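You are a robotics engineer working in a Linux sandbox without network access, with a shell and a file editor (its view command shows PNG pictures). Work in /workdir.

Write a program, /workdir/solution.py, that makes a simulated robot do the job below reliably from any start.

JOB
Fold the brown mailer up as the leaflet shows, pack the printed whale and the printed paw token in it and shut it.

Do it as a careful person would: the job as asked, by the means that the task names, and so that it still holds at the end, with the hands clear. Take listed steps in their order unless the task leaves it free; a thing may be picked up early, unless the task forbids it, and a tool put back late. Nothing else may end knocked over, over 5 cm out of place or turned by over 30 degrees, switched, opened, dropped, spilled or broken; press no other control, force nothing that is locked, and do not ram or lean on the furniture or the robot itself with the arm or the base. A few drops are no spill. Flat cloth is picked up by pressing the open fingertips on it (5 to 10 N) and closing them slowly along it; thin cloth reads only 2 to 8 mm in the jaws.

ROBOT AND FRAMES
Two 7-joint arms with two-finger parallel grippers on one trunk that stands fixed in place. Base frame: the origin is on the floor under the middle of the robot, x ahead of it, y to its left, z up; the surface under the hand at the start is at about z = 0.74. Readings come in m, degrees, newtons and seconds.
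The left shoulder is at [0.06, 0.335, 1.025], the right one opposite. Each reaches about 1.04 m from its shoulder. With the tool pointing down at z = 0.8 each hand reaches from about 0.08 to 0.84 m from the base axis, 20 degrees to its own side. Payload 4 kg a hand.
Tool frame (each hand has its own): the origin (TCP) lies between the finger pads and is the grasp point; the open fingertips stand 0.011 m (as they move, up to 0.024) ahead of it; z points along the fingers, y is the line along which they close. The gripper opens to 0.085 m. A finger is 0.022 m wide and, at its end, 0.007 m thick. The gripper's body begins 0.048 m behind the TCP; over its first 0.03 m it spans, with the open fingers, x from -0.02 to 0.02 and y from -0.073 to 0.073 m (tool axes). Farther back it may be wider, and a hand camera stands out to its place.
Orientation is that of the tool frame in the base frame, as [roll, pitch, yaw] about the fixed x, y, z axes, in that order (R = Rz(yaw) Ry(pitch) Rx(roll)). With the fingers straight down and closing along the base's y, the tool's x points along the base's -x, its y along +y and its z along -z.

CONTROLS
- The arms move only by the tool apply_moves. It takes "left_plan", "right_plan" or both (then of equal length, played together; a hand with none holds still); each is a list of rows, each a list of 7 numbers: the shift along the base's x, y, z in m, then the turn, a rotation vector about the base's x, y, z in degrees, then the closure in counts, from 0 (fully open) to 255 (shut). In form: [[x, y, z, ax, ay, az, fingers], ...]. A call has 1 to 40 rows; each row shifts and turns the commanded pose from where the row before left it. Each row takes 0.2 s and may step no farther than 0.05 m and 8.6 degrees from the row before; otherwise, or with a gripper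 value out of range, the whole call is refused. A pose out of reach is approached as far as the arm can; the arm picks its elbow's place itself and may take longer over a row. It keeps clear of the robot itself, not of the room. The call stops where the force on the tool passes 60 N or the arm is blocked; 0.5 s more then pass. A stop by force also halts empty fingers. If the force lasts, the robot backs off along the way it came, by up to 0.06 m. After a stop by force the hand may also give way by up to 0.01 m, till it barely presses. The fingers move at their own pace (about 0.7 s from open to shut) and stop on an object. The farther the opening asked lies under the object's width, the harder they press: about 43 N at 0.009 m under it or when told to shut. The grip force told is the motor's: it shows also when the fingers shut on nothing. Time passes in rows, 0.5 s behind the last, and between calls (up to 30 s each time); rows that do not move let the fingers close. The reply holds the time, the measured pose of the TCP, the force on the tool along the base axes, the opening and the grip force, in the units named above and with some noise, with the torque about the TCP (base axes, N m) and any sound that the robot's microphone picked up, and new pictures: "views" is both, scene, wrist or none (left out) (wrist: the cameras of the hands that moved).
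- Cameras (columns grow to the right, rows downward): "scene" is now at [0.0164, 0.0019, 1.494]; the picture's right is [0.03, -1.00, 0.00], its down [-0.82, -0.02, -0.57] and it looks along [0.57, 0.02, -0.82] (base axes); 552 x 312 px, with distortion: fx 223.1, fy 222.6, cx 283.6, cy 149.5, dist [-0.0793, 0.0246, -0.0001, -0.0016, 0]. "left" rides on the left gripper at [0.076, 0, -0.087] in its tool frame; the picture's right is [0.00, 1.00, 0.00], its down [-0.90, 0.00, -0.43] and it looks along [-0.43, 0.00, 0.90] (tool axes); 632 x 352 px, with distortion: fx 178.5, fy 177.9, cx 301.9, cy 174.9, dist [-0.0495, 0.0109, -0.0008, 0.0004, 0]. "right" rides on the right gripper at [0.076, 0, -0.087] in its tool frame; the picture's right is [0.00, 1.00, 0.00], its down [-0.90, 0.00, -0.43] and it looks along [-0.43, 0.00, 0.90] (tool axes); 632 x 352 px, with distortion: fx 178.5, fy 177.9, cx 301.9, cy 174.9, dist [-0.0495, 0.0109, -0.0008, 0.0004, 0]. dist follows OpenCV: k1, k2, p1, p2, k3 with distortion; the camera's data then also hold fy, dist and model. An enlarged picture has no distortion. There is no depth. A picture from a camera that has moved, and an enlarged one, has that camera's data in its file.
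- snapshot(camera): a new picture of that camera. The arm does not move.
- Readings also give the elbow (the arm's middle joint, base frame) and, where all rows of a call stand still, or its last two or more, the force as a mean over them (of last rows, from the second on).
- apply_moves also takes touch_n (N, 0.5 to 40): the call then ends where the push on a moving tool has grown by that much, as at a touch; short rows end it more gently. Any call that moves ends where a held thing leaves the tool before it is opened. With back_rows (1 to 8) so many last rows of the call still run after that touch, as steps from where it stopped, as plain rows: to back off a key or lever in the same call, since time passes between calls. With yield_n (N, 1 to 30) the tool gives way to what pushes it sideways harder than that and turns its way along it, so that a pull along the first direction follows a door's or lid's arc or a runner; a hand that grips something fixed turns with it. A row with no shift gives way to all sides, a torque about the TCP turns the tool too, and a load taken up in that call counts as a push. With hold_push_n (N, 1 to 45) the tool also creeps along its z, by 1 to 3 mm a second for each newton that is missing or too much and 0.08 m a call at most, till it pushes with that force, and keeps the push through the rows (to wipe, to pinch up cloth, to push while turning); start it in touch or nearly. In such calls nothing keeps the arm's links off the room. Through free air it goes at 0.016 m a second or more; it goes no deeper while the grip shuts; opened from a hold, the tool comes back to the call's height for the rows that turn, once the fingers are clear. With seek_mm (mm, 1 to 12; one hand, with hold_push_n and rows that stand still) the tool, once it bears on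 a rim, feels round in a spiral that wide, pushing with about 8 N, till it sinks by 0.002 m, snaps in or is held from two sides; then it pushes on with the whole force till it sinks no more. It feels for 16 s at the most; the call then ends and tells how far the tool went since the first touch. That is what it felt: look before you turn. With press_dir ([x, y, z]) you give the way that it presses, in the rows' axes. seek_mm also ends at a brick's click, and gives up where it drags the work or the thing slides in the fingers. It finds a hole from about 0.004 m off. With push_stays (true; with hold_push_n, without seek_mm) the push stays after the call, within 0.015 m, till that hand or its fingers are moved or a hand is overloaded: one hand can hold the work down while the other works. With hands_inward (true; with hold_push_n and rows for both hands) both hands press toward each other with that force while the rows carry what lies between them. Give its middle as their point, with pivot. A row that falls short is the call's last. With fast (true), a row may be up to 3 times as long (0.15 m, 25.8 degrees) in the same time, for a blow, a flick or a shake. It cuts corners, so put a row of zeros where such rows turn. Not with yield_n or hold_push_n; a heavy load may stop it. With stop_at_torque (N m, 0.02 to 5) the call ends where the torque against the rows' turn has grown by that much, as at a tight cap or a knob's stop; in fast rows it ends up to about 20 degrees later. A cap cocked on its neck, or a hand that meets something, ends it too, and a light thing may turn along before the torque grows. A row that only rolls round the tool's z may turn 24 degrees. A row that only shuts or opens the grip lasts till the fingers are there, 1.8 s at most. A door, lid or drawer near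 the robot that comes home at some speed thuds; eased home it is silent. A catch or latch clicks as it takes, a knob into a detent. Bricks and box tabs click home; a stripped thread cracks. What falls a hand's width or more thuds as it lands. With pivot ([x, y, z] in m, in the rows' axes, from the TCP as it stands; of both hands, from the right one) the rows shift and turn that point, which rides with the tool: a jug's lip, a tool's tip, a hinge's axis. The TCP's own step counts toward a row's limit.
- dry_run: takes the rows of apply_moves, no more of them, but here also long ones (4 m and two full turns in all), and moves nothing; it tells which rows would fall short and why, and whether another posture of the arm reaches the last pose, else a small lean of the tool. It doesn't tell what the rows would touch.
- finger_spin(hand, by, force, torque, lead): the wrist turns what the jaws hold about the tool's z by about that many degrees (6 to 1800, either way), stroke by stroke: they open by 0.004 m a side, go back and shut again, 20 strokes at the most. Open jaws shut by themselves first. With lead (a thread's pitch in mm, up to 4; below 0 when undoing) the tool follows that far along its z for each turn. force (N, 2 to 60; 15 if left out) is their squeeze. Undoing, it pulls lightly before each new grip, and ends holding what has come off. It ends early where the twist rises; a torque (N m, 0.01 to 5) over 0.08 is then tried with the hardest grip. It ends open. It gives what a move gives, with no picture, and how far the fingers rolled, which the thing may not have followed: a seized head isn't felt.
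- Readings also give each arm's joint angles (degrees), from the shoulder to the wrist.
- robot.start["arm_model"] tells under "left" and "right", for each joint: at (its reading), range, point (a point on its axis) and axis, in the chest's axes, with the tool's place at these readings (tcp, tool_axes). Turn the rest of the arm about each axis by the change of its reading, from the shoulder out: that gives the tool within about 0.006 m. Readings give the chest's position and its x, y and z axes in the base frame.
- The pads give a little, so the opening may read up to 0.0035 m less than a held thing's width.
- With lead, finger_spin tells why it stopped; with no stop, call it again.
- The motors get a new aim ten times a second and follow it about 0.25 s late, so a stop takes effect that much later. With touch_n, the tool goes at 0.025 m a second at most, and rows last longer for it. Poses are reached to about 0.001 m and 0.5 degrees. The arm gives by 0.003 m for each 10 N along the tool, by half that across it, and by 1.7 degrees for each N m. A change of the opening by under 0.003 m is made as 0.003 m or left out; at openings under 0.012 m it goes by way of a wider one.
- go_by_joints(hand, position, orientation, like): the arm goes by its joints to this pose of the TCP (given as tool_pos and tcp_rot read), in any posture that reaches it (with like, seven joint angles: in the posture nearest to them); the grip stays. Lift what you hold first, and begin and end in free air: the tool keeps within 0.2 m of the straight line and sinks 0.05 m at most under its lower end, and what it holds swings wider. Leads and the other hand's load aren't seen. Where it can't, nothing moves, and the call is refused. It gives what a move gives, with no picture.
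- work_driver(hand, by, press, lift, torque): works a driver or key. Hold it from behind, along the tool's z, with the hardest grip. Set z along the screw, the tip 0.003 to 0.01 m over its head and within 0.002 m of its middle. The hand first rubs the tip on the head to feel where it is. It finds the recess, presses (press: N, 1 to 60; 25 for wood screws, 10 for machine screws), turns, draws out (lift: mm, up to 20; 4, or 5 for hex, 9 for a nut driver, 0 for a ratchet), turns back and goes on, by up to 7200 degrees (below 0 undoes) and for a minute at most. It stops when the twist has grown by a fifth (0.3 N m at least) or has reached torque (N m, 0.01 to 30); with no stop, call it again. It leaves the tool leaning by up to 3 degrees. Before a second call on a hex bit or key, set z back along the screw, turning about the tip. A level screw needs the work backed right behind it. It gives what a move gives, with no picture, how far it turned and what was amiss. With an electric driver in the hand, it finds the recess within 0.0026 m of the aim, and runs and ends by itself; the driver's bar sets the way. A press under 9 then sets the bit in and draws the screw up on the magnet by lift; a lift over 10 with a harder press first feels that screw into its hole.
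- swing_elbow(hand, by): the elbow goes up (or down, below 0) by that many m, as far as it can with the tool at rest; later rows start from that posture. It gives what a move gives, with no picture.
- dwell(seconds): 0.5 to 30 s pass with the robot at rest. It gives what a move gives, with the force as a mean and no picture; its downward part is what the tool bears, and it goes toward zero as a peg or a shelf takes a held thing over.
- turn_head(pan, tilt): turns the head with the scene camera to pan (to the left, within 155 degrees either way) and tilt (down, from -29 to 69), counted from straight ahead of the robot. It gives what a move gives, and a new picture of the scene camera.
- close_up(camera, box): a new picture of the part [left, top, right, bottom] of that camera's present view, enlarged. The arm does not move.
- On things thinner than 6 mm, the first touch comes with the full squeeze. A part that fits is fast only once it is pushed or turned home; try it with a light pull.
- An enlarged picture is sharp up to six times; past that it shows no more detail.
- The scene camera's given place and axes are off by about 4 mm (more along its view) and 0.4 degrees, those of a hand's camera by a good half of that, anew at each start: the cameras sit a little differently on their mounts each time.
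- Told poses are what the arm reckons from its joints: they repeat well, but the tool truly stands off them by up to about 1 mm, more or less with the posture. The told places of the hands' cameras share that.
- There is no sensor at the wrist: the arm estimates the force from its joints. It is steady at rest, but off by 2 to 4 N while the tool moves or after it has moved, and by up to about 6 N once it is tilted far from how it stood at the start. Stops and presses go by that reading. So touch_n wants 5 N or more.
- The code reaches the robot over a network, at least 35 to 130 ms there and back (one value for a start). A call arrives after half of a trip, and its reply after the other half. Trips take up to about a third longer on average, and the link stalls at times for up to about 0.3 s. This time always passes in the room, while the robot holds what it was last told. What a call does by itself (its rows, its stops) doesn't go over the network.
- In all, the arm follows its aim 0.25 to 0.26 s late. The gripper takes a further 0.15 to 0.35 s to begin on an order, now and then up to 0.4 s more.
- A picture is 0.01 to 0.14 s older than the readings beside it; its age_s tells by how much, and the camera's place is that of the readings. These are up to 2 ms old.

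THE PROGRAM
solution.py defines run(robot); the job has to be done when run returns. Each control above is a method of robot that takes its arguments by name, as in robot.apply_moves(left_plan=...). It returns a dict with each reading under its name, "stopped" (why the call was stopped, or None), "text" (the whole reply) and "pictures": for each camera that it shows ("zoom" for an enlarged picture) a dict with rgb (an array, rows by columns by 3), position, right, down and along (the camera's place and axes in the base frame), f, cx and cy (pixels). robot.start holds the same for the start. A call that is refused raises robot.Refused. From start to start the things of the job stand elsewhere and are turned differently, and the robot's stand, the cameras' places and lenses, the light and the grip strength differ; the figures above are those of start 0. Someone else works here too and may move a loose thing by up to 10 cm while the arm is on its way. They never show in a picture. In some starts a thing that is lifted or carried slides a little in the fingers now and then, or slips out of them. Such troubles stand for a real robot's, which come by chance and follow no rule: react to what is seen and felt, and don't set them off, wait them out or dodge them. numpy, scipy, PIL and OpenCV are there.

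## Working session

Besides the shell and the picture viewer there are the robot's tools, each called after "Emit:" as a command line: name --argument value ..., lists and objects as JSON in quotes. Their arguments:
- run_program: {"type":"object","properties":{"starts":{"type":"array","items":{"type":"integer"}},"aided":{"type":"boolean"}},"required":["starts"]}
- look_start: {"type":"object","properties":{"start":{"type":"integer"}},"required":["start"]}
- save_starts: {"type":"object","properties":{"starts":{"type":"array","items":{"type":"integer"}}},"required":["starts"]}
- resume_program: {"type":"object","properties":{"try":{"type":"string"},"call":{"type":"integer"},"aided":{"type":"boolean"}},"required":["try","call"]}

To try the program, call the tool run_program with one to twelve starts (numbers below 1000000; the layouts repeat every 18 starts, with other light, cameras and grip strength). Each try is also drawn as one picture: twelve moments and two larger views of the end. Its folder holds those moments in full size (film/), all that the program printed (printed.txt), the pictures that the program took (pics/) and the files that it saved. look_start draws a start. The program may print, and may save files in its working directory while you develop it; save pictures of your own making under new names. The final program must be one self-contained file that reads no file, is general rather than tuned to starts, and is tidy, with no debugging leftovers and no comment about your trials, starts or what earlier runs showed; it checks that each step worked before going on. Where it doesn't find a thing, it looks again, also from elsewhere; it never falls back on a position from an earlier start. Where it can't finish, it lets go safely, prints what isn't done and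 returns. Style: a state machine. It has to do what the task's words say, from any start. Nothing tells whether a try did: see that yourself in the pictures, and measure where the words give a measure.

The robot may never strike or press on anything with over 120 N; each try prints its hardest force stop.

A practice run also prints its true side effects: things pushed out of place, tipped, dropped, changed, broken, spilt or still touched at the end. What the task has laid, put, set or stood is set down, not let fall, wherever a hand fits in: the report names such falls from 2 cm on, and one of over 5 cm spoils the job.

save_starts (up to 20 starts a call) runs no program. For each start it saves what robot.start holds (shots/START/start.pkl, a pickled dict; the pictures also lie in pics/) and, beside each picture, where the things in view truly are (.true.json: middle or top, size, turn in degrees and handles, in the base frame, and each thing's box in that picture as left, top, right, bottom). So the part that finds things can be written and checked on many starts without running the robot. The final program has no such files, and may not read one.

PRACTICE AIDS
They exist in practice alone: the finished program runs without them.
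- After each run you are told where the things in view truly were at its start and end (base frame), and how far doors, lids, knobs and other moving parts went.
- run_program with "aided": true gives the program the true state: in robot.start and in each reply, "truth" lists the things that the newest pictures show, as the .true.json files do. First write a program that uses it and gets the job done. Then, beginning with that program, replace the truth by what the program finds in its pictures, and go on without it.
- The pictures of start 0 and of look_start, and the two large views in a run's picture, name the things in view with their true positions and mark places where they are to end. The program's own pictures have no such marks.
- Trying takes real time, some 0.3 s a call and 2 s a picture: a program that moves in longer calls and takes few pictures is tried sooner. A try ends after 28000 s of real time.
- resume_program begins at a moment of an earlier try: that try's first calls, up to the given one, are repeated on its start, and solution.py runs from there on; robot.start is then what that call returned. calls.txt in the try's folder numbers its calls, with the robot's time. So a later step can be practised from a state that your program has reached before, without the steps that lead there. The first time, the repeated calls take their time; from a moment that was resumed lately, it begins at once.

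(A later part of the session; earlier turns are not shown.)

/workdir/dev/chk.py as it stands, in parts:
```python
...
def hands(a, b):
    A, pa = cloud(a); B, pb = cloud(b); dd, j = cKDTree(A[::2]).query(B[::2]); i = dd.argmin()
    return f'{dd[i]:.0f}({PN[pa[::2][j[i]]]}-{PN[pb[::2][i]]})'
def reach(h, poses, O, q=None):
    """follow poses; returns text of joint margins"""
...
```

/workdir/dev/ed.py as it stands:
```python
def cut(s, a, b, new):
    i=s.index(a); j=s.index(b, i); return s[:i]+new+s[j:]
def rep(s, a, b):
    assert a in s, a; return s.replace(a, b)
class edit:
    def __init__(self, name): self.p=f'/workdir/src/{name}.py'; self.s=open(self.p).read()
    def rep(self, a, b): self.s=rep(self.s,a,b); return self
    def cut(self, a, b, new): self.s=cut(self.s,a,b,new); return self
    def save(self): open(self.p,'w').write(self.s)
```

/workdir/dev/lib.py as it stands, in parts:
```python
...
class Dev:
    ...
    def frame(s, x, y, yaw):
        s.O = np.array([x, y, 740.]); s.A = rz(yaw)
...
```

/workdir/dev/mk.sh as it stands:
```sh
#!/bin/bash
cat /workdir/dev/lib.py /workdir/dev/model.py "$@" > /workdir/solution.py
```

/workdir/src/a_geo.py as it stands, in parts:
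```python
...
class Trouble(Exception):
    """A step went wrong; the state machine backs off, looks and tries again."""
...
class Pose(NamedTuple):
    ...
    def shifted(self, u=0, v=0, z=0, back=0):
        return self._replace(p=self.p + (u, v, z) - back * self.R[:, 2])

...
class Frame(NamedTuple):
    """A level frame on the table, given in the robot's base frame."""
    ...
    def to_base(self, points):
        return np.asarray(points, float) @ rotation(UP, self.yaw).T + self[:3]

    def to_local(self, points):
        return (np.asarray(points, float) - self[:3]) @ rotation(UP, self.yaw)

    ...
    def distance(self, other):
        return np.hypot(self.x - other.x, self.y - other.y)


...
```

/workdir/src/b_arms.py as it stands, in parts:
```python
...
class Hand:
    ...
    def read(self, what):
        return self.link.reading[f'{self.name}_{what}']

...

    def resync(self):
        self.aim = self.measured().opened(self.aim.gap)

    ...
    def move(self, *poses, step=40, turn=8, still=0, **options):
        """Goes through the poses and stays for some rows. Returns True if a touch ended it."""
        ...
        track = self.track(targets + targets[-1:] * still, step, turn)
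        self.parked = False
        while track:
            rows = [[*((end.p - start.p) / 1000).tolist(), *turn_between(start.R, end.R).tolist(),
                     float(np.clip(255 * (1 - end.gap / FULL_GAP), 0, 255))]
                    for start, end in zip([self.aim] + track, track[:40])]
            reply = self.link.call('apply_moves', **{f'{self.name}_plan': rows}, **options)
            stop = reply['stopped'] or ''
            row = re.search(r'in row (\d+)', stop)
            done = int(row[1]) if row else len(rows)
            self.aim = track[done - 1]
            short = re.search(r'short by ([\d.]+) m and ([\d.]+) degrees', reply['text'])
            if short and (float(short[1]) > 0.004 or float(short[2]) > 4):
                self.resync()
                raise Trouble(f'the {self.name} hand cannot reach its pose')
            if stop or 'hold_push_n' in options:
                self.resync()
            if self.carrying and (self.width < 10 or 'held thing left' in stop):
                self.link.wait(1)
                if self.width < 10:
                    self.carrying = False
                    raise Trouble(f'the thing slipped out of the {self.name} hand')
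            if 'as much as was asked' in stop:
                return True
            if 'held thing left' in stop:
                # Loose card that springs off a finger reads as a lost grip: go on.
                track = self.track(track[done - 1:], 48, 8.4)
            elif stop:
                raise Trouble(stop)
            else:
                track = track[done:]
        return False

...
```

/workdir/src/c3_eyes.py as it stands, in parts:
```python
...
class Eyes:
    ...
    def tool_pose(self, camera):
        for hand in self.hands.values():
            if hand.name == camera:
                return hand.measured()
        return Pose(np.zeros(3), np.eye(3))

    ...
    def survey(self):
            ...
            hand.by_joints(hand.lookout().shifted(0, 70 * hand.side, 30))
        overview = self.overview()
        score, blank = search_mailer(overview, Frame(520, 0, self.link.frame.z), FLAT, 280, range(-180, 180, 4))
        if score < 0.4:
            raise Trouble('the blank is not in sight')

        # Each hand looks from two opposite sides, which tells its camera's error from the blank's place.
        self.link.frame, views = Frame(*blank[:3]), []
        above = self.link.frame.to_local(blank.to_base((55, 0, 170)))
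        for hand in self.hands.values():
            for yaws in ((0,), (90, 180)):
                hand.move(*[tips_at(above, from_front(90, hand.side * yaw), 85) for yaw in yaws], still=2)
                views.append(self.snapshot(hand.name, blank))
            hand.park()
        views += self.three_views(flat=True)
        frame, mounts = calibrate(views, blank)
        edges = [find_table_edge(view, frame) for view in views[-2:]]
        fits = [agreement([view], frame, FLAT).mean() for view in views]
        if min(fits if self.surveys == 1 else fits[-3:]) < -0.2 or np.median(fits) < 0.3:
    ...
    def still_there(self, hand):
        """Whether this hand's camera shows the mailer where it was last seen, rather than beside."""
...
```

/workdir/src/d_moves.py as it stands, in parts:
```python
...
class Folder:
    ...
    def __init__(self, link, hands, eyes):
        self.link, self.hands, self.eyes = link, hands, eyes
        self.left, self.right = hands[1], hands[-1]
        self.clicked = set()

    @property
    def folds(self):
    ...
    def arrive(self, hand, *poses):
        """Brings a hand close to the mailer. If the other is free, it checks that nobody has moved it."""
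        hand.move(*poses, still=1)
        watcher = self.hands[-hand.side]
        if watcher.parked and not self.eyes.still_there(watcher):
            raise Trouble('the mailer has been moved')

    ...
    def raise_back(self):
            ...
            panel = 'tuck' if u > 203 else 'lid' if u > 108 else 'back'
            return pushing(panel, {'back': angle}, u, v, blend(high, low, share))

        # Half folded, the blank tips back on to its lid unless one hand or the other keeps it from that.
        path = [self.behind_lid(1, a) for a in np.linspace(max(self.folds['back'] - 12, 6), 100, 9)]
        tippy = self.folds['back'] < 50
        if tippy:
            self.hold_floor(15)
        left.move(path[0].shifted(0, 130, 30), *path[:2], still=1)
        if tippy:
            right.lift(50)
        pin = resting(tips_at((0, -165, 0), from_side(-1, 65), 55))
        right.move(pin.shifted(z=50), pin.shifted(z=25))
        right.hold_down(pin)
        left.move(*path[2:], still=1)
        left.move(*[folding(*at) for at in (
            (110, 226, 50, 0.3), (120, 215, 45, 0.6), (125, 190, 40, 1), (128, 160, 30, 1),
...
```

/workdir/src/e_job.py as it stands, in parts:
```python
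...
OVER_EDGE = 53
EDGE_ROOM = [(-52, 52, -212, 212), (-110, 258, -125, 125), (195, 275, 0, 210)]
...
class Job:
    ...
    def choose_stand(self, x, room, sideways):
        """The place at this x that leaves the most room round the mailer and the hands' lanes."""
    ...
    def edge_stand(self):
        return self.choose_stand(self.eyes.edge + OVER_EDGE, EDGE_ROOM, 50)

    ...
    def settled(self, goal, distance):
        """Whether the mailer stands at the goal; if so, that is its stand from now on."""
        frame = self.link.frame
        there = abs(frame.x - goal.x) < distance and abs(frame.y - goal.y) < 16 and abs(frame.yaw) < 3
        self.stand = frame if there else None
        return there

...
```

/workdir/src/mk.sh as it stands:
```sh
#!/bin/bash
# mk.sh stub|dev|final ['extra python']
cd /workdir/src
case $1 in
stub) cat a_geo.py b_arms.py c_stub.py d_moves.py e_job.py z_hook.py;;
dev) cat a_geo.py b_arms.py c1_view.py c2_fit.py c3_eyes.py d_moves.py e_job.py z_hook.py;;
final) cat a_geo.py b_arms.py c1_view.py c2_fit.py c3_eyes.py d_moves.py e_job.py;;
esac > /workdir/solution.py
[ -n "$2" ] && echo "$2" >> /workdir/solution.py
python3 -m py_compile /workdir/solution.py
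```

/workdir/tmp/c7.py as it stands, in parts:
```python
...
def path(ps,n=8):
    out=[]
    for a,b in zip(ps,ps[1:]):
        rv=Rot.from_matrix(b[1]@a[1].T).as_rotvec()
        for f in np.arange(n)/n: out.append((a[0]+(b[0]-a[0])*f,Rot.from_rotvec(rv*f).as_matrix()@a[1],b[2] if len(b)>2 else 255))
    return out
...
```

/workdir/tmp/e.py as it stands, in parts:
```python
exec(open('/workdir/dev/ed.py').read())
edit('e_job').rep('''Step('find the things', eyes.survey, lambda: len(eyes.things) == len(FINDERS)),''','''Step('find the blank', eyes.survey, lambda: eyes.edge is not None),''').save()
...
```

Emit:
run_program --starts '[30]' --aided true

```text
start 30: the program ran to its end; ended at 25 s after 16 calls; force stops 0; side effects: none; picture: runs/060_start30/film.png
truly, at the start (base frame, m): brown mailer middle [0.58, 0.017, 0.741], turned -78.0 degrees; printed whale middle [0.628, 0.318, 0.748], turned -8.0 degrees; brown mailer inside top [0.584, 0.018, 0.743], turned -78.0 degrees; printed paw token middle [0.656, -0.359, 0.748], turned -95.0 degrees; brown mailer left inner wall middle [0.542, 0.191, 0.741], turned to -0.0 degrees (shut 90.0, open 0.0); brown mailer left wall top middle [0.549, 0.16, 0.741], turned to -0.0 degrees (shut 90.0, open 0.0); brown mailer left outer wall middle [0.556, 0.127, 0.741], turned to -0.0 degrees (shut 90.0, open 0.0); brown mailer left front ear middle [0.484, 0.1, 0.741], turned to -0.0 degrees (shut 90.0, open 0.0); brown mailer left back ear middle [0.634, 0.132, 0.741], turned to 0.0 degrees (shut 90.0, open 0.0); brown mailer front wall middle [0.504, 0.0, 0.741], turned to 0.0 degrees (shut 90.0, open 0.0); brown mailer right front ear middle [0.527, -0.098, 0.741], turned to -0.0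 degrees (shut 90.0, open 0.0); brown mailer left lid wing middle [0.712, 0.141, 0.741], turned to 0.0 degrees (shut 90.0, open 0.0); brown mailer right inner wall middle [0.618, -0.157, 0.741], turned to -0.0 degrees (shut 90.0, open 0.0); brown mailer right wall top middle [0.612, -0.125, 0.741], turned to -0.0 degrees (shut 90.0, open 0.0); brown mailer back wall middle [0.657, 0.034, 0.741], turned to -0.0 degrees (shut 90.0, open 0.0); brown mailer right outer wall middle [0.605, -0.093, 0.741], turned to -0.0 degrees (shut 90.0, open 0.0)
truly, at the end (base frame, m): brown mailer middle [0.58, 0.017, 0.741], turned -78.0 degrees; printed whale middle [0.628, 0.318, 0.748], turned -8.0 degrees; brown mailer inside top [0.584, 0.018, 0.743], turned -78.0 degrees; printed paw token middle [0.656, -0.359, 0.748], turned -95.0 degrees; brown mailer left lid wing middle [0.712, 0.141, 0.741], turned to 0.0 degrees (shut 90.0, open 0.0); brown mailer left back ear middle [0.634, 0.132, 0.741], turned to 0.0 degrees (shut 90.0, open 0.0); brown mailer lid middle [0.732, 0.05, 0.741], turned to -0.0 degrees (shut 90.0, open 0.0); brown mailer tuck flap middle [0.804, 0.066, 0.741], turned to -0.0 degrees (shut 90.0, open 0.0); brown mailer left wall top middle [0.549, 0.16, 0.741], turned to -0.0 degrees (shut 90.0, open 0.0); brown mailer back wall middle [0.657, 0.034, 0.741], turned to -0.0 degrees (shut 90.0, open 0.0); brown mailer left inner wall middle [0.542, 0.191, 0.741], turned to -0.0 degrees (shut 90.0, open 0.0); brown mailer left outer wall middle [0.556, 0.127, 0.741], turned to -0.0 degrees (shut 90.0, open 0.0); brown mailer right lid wing middle [0.752, -0.041, 0.741], turned to 0.0 degrees (shut 90.0, open 0.0); brown mailer left front ear middle [0.484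, 0.1, 0.741], turned to -0.0 degrees (shut 90.0, open 0.0); brown mailer right back ear middle [0.677, -0.065, 0.741], turned to 0.0 degrees (shut 90.0, open 0.0); brown mailer front wall middle [0.504, 0.0, 0.741], turned to 0.0 degrees (shut 90.0, open 0.0)
truly, parts that move: brown mailer left inner wall turns from 90 (shut) to 0 (open) degrees: -0 at the start, -0 to -0 on the way, -0 at the end; brown mailer left wall top turns from 90 (shut) to 0 (open) degrees: -0 at the start, -0 to -0 on the way, -0 at the end; brown mailer left outer wall turns from 90 (shut) to 0 (open) degrees: -0 at the start, -0 to -0 on the way, -0 at the end; brown mailer left front ear turns from 90 (shut) to 0 (open) degrees: -0 at the start, -0 to -0 on the way, -0 at the end; brown mailer left back ear turns from 90 (shut) to 0 (open) degrees: 0 at the start, 0 to 0 on the way, 0 at the end; brown mailer front wall turns from 90 (shut) to 0 (open) degrees: 0 at the start, 0 to 0 on the way, 0 at the end; brown mailer right front ear turns from 90 (shut) to 0 (open) degrees: -0 at the start, -0 to -0 on the way, -0 at the end; brown mailer left lid wing turns from 90 (shut) to 0 (open) degrees: 0 at the start, 0 to 0 on the way, 0 at the end
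-9 None 20.8 []
   then None 20.8 []
-5 None 24.8 []
   then None 24.7 []
#9 t15 <module>:74<_run_code:88 L[221. 204. 96.] F[-2. -2. 0.] w0.0 J[-10 93 -65 2 10 107 105] || left hand out of reach, approached as far as the arm can: row 3 (row 3: joint 4 at its end (1 is at the shoulder); short by 0.008 m and 0.0 degrees)
0 None 51.5 ['left hand out of reach, approached as far as the arm can: row 3 (row 3: joint 4 at its end (1 is at the shoulder); short by 0.008 m and 0.0 degrees)']
   then None 51.6 []
#12 t19 <module>:74<_run_code:88 L[222. 203. 96.] F[-2. -1. 2.] w0.0 J[-10 93 -67 1 12 107 105] || left hand out of reach, approached as far as the arm can: row 3 (row 3: joint 4 at its end (1 is at the shoulder); short by 0.014 m and 0.0 degrees)
6 None 52.5 ['left hand out of reach, approached as far as the arm can: row 3 (row 3: joint 4 at its end (1 is at the shoulder); short by 0.014 m and 0.0 degrees)']
   then None 52.6 []
#15 t24 <module>:74<_run_code:88 L[222. 204. 96.] F[-2. 0. 1.] w0.0 J[-10 93 -72 3 17 106 105] || left hand out of reach, approached as far as the arm can: row 3 (row 3: joint 4 at its end (1 is at the shoulder); short by 0.038 m and 0.0 degrees)
30 None 52.6 ['left hand out of reach, approached as far as the arm can: row 3 (row 3: joint 4 at its end (1 is at the shoulder); short by 0.038 m and 0.0 degrees)']
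   then None 52.7 []
```

```bash
cd /workdir; python3 - <<'EOF'
exec(open('dev/ed.py').read())
edit('b_arms').cut("            row = re.search(r'in row", "            if self.carrying and", '''            row = re.search(r'row (\\d+)', stop)
            short = re.search(r'row (\\d+).*short by ([\\d.]+) m and ([\\d.]+) degrees', reply['text'])
            done = int((row or short)[1]) if row or short else len(rows)
            self.aim = track[done - 1]
            if stop or short or 'hold_push_n' in options:
                self.resync()
            if short and (float(short[2]) > 0.015 or float(short[3]) > 5):
                raise Trouble(f'the {self.name} hand cannot reach its pose')
''').cut("            if 'held thing left' in stop:\n                # Loose", "        return False", '''            # Loose card that springs off a finger reads as a lost grip, and is no reason to stop.
            if stop and 'held thing left' not in stop:
                raise Trouble(stop)
            track = self.track(track[done - bool(stop):], 48, 8.4)
''').rep("row = re.search(r'row (\\d+)', stop)","row = re.search(r'in row (\\d+)', stop)").save()
edit('d_moves').rep("left.move(path[0].shifted(0, 130, 30), *path[:2], still=1)","left.move(path[0].shifted(-12, 115, 30), *path[:2], still=1)").rep('''        self.clicked = set()
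''','''        self.clicked = set()
        self.doubted = Frame(0, 0, 0)
''').rep('''        if watcher.parked and not self.eyes.still_there(watcher):
            raise''','''        confirmed = self.link.frame.distance(self.doubted) < 5
        if watcher.parked and not confirmed and not self.eyes.still_there(watcher):
            self.doubted = self.link.frame
            raise''').save()
edit('c3_eyes').rep('''        above = self.link.frame.to_local(blank.to_base((55, 0, 170)))
        for hand in self.hands.values():
''','''        for hand in self.hands.values():
            above = self.link.frame.to_local(np.minimum(blank.to_base((55, 30 * hand.side, 170)), (610, 1e3, 1e3)))
''').save()
edit('e_job').rep("return self.choose_stand(self.eyes.edge + OVER_EDGE, EDGE_ROOM, 50)","""\"\"\"Turned a little to the left, which brings the lid's corner within the left hand's reach.\"\"\"
        return self.choose_stand(self.eyes.edge + OVER_EDGE, EDGE_ROOM, 50)._replace(yaw=1)""").rep("abs(frame.y - goal.y) < 16 and abs(frame.yaw) < 3","abs(frame.y - goal.y) < 16 and abs(frame.yaw - goal.yaw) < 2.8").save()
EOF
sed -n 72,106p src/b_arms.py; grep -h "survey:" runs/051_start16/log.txt | cut -c1-120; grep -m1 fit runs/051_start16/log.txt
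```

```text
                     float(np.clip(255 * (1 - end.gap / FULL_GAP), 0, 255))]
                    for start, end in zip([self.aim] + track, track[:40])]
            reply = self.link.call('apply_moves', **{f'{self.name}_plan': rows}, **options)
            stop = reply['stopped'] or ''
            row = re.search(r'in row (\d+)', stop)
            short = re.search(r'row (\d+).*short by ([\d.]+) m and ([\d.]+) degrees', reply['text'])
            done = int((row or short)[1]) if row or short else len(rows)
            self.aim = track[done - 1]
            if stop or short or 'hold_push_n' in options:
                self.resync()
            if short and (float(short[2]) > 0.015 or float(short[3]) > 5):
                raise Trouble(f'the {self.name} hand cannot reach its pose')
            if self.carrying and (self.width < 10 or 'held thing left' in stop):
                self.link.wait(1)
                if self.width < 10:
                    self.carrying = False
                    raise Trouble(f'the thing slipped out of the {self.name} hand')
            if 'as much as was asked' in stop:
                return True
            # Loose card that springs off a finger reads as a lost grip, and is no reason to stop.
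            if stop and 'held thing left' not in stop:
                raise Trouble(stop)
            track = self.track(track[done - bool(stop):], 48, 8.4)
        return False

    def grip(self, gap, still=3):
        self.move(self.pose.opened(gap), still=still)

    def lift(self, height, back=0):
        """Goes off the work into free air, where the measured pose is the told one again."""
        self.move(self.pose.shifted(z=height, back=back), step=12, still=1)
        self.resync()

    def feel_down(self, pose, depth=10):
        """Lowers the hand till it touches, at most by the depth below the pose."""
#1 t1 survey:767<_surveyed:1468 > M(476,178,741,2,t0)
#2 t15 by_joints:355<survey:771 L[ -0. 386. 240.] F[-1. -2. -2.] w85.1 J[-78 64 -76 94 4 75 97] > M(476,178,741,2,t0)
#3 t20 by_joints:355<survey:771 R[ 0. -386. 240.] F[-1. -0. -3.] w85.1 J[-78 64 -76 93 4 75 98] > M(476,178,741,2,t0)
#5 t26 survey:782<_surveyed:1468 L[ 55. -0. 182.] F[ 0. -1. 0.] w85.1 J[-21 52 -73 87 50 78 124] > M(476,178,741,2,t0)
#6 t0 snapshot:739<survey:783 > M(476,178,741,2,t0)
#7 t32 survey:782<_surveyed:1468 L[ 55. -0. 182.] F[ 0. -1. -1.] w85.1 J[ -2 34 -29 88 18 62 -30] > M(476,178,741,2,t0)
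#8 t0 snapshot:739<survey:783 > M(476,178,741,2,t0)
#9 t35 park:364<survey:784 L[ 1. 316. 212.] F[ 1. -2. -2.] w60.5 J[-74 80 -87 66 22 98 94] > M(476,178,741,2,t0)
#10 t40 survey:782<_surveyed:1468 R[ 55. 1. 180.] F[-1. 3. -1.] w85.1 J[ 48 74 -51 3 50 104 130] > M(476,178,741,2,t0)
#11 t0 snapshot:739<survey:783 > M(476,178,741,2,t0)
#12 t46 survey:782<_surveyed:1468 R[ 55. 1. 180.] F[-1. 1. -0.] w85.1 J[ 47 73 -45 4 44 104 -50] > M(476,178,741,2,t0)
#13 t0 snapshot:739<survey:783 > M(476,178,741,2,t0)
#14 t50 park:364<survey:784 R[ 1. -315. 210.] F[ 0. -0. -2.] w60.0 J[ -46 94 -109 109 59 58 31] > M(476,178,741,2,t0)
#17 t50 find the things: M(476,178,741,2,t0) | err [-0.1 0.1 -0.1] fit0.00
```

```bash
cd /workdir; python3 - <<'EOF'
exec(open('dev/ed.py').read())
edit('c3_eyes').rep('''            above = self.link.frame.to_local(np.minimum(blank.to_base((55, 30 * hand.side, 170)), (610, 1e3, 1e3)))
''','''            above = self.link.frame.to_local(hand.within_reach(blank.to_base((55, 0, 170))))
''').save()
edit('b_arms').rep('''    def resync(self):''','''    def within_reach(self, point):
        """The nearest point at this height (base frame) that the hand reaches with ease from above."""
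        shoulder = np.array([60, 335 * self.side, point[2]])
        return shoulder + (point - shoulder) * min(1, 650 / np.linalg.norm(point - shoulder))

    def resync(self):''').save()
EOF
src/mk.sh dev "OPT.update(truth=0, tries=4, print=0)"
```

```text
(no output)
```

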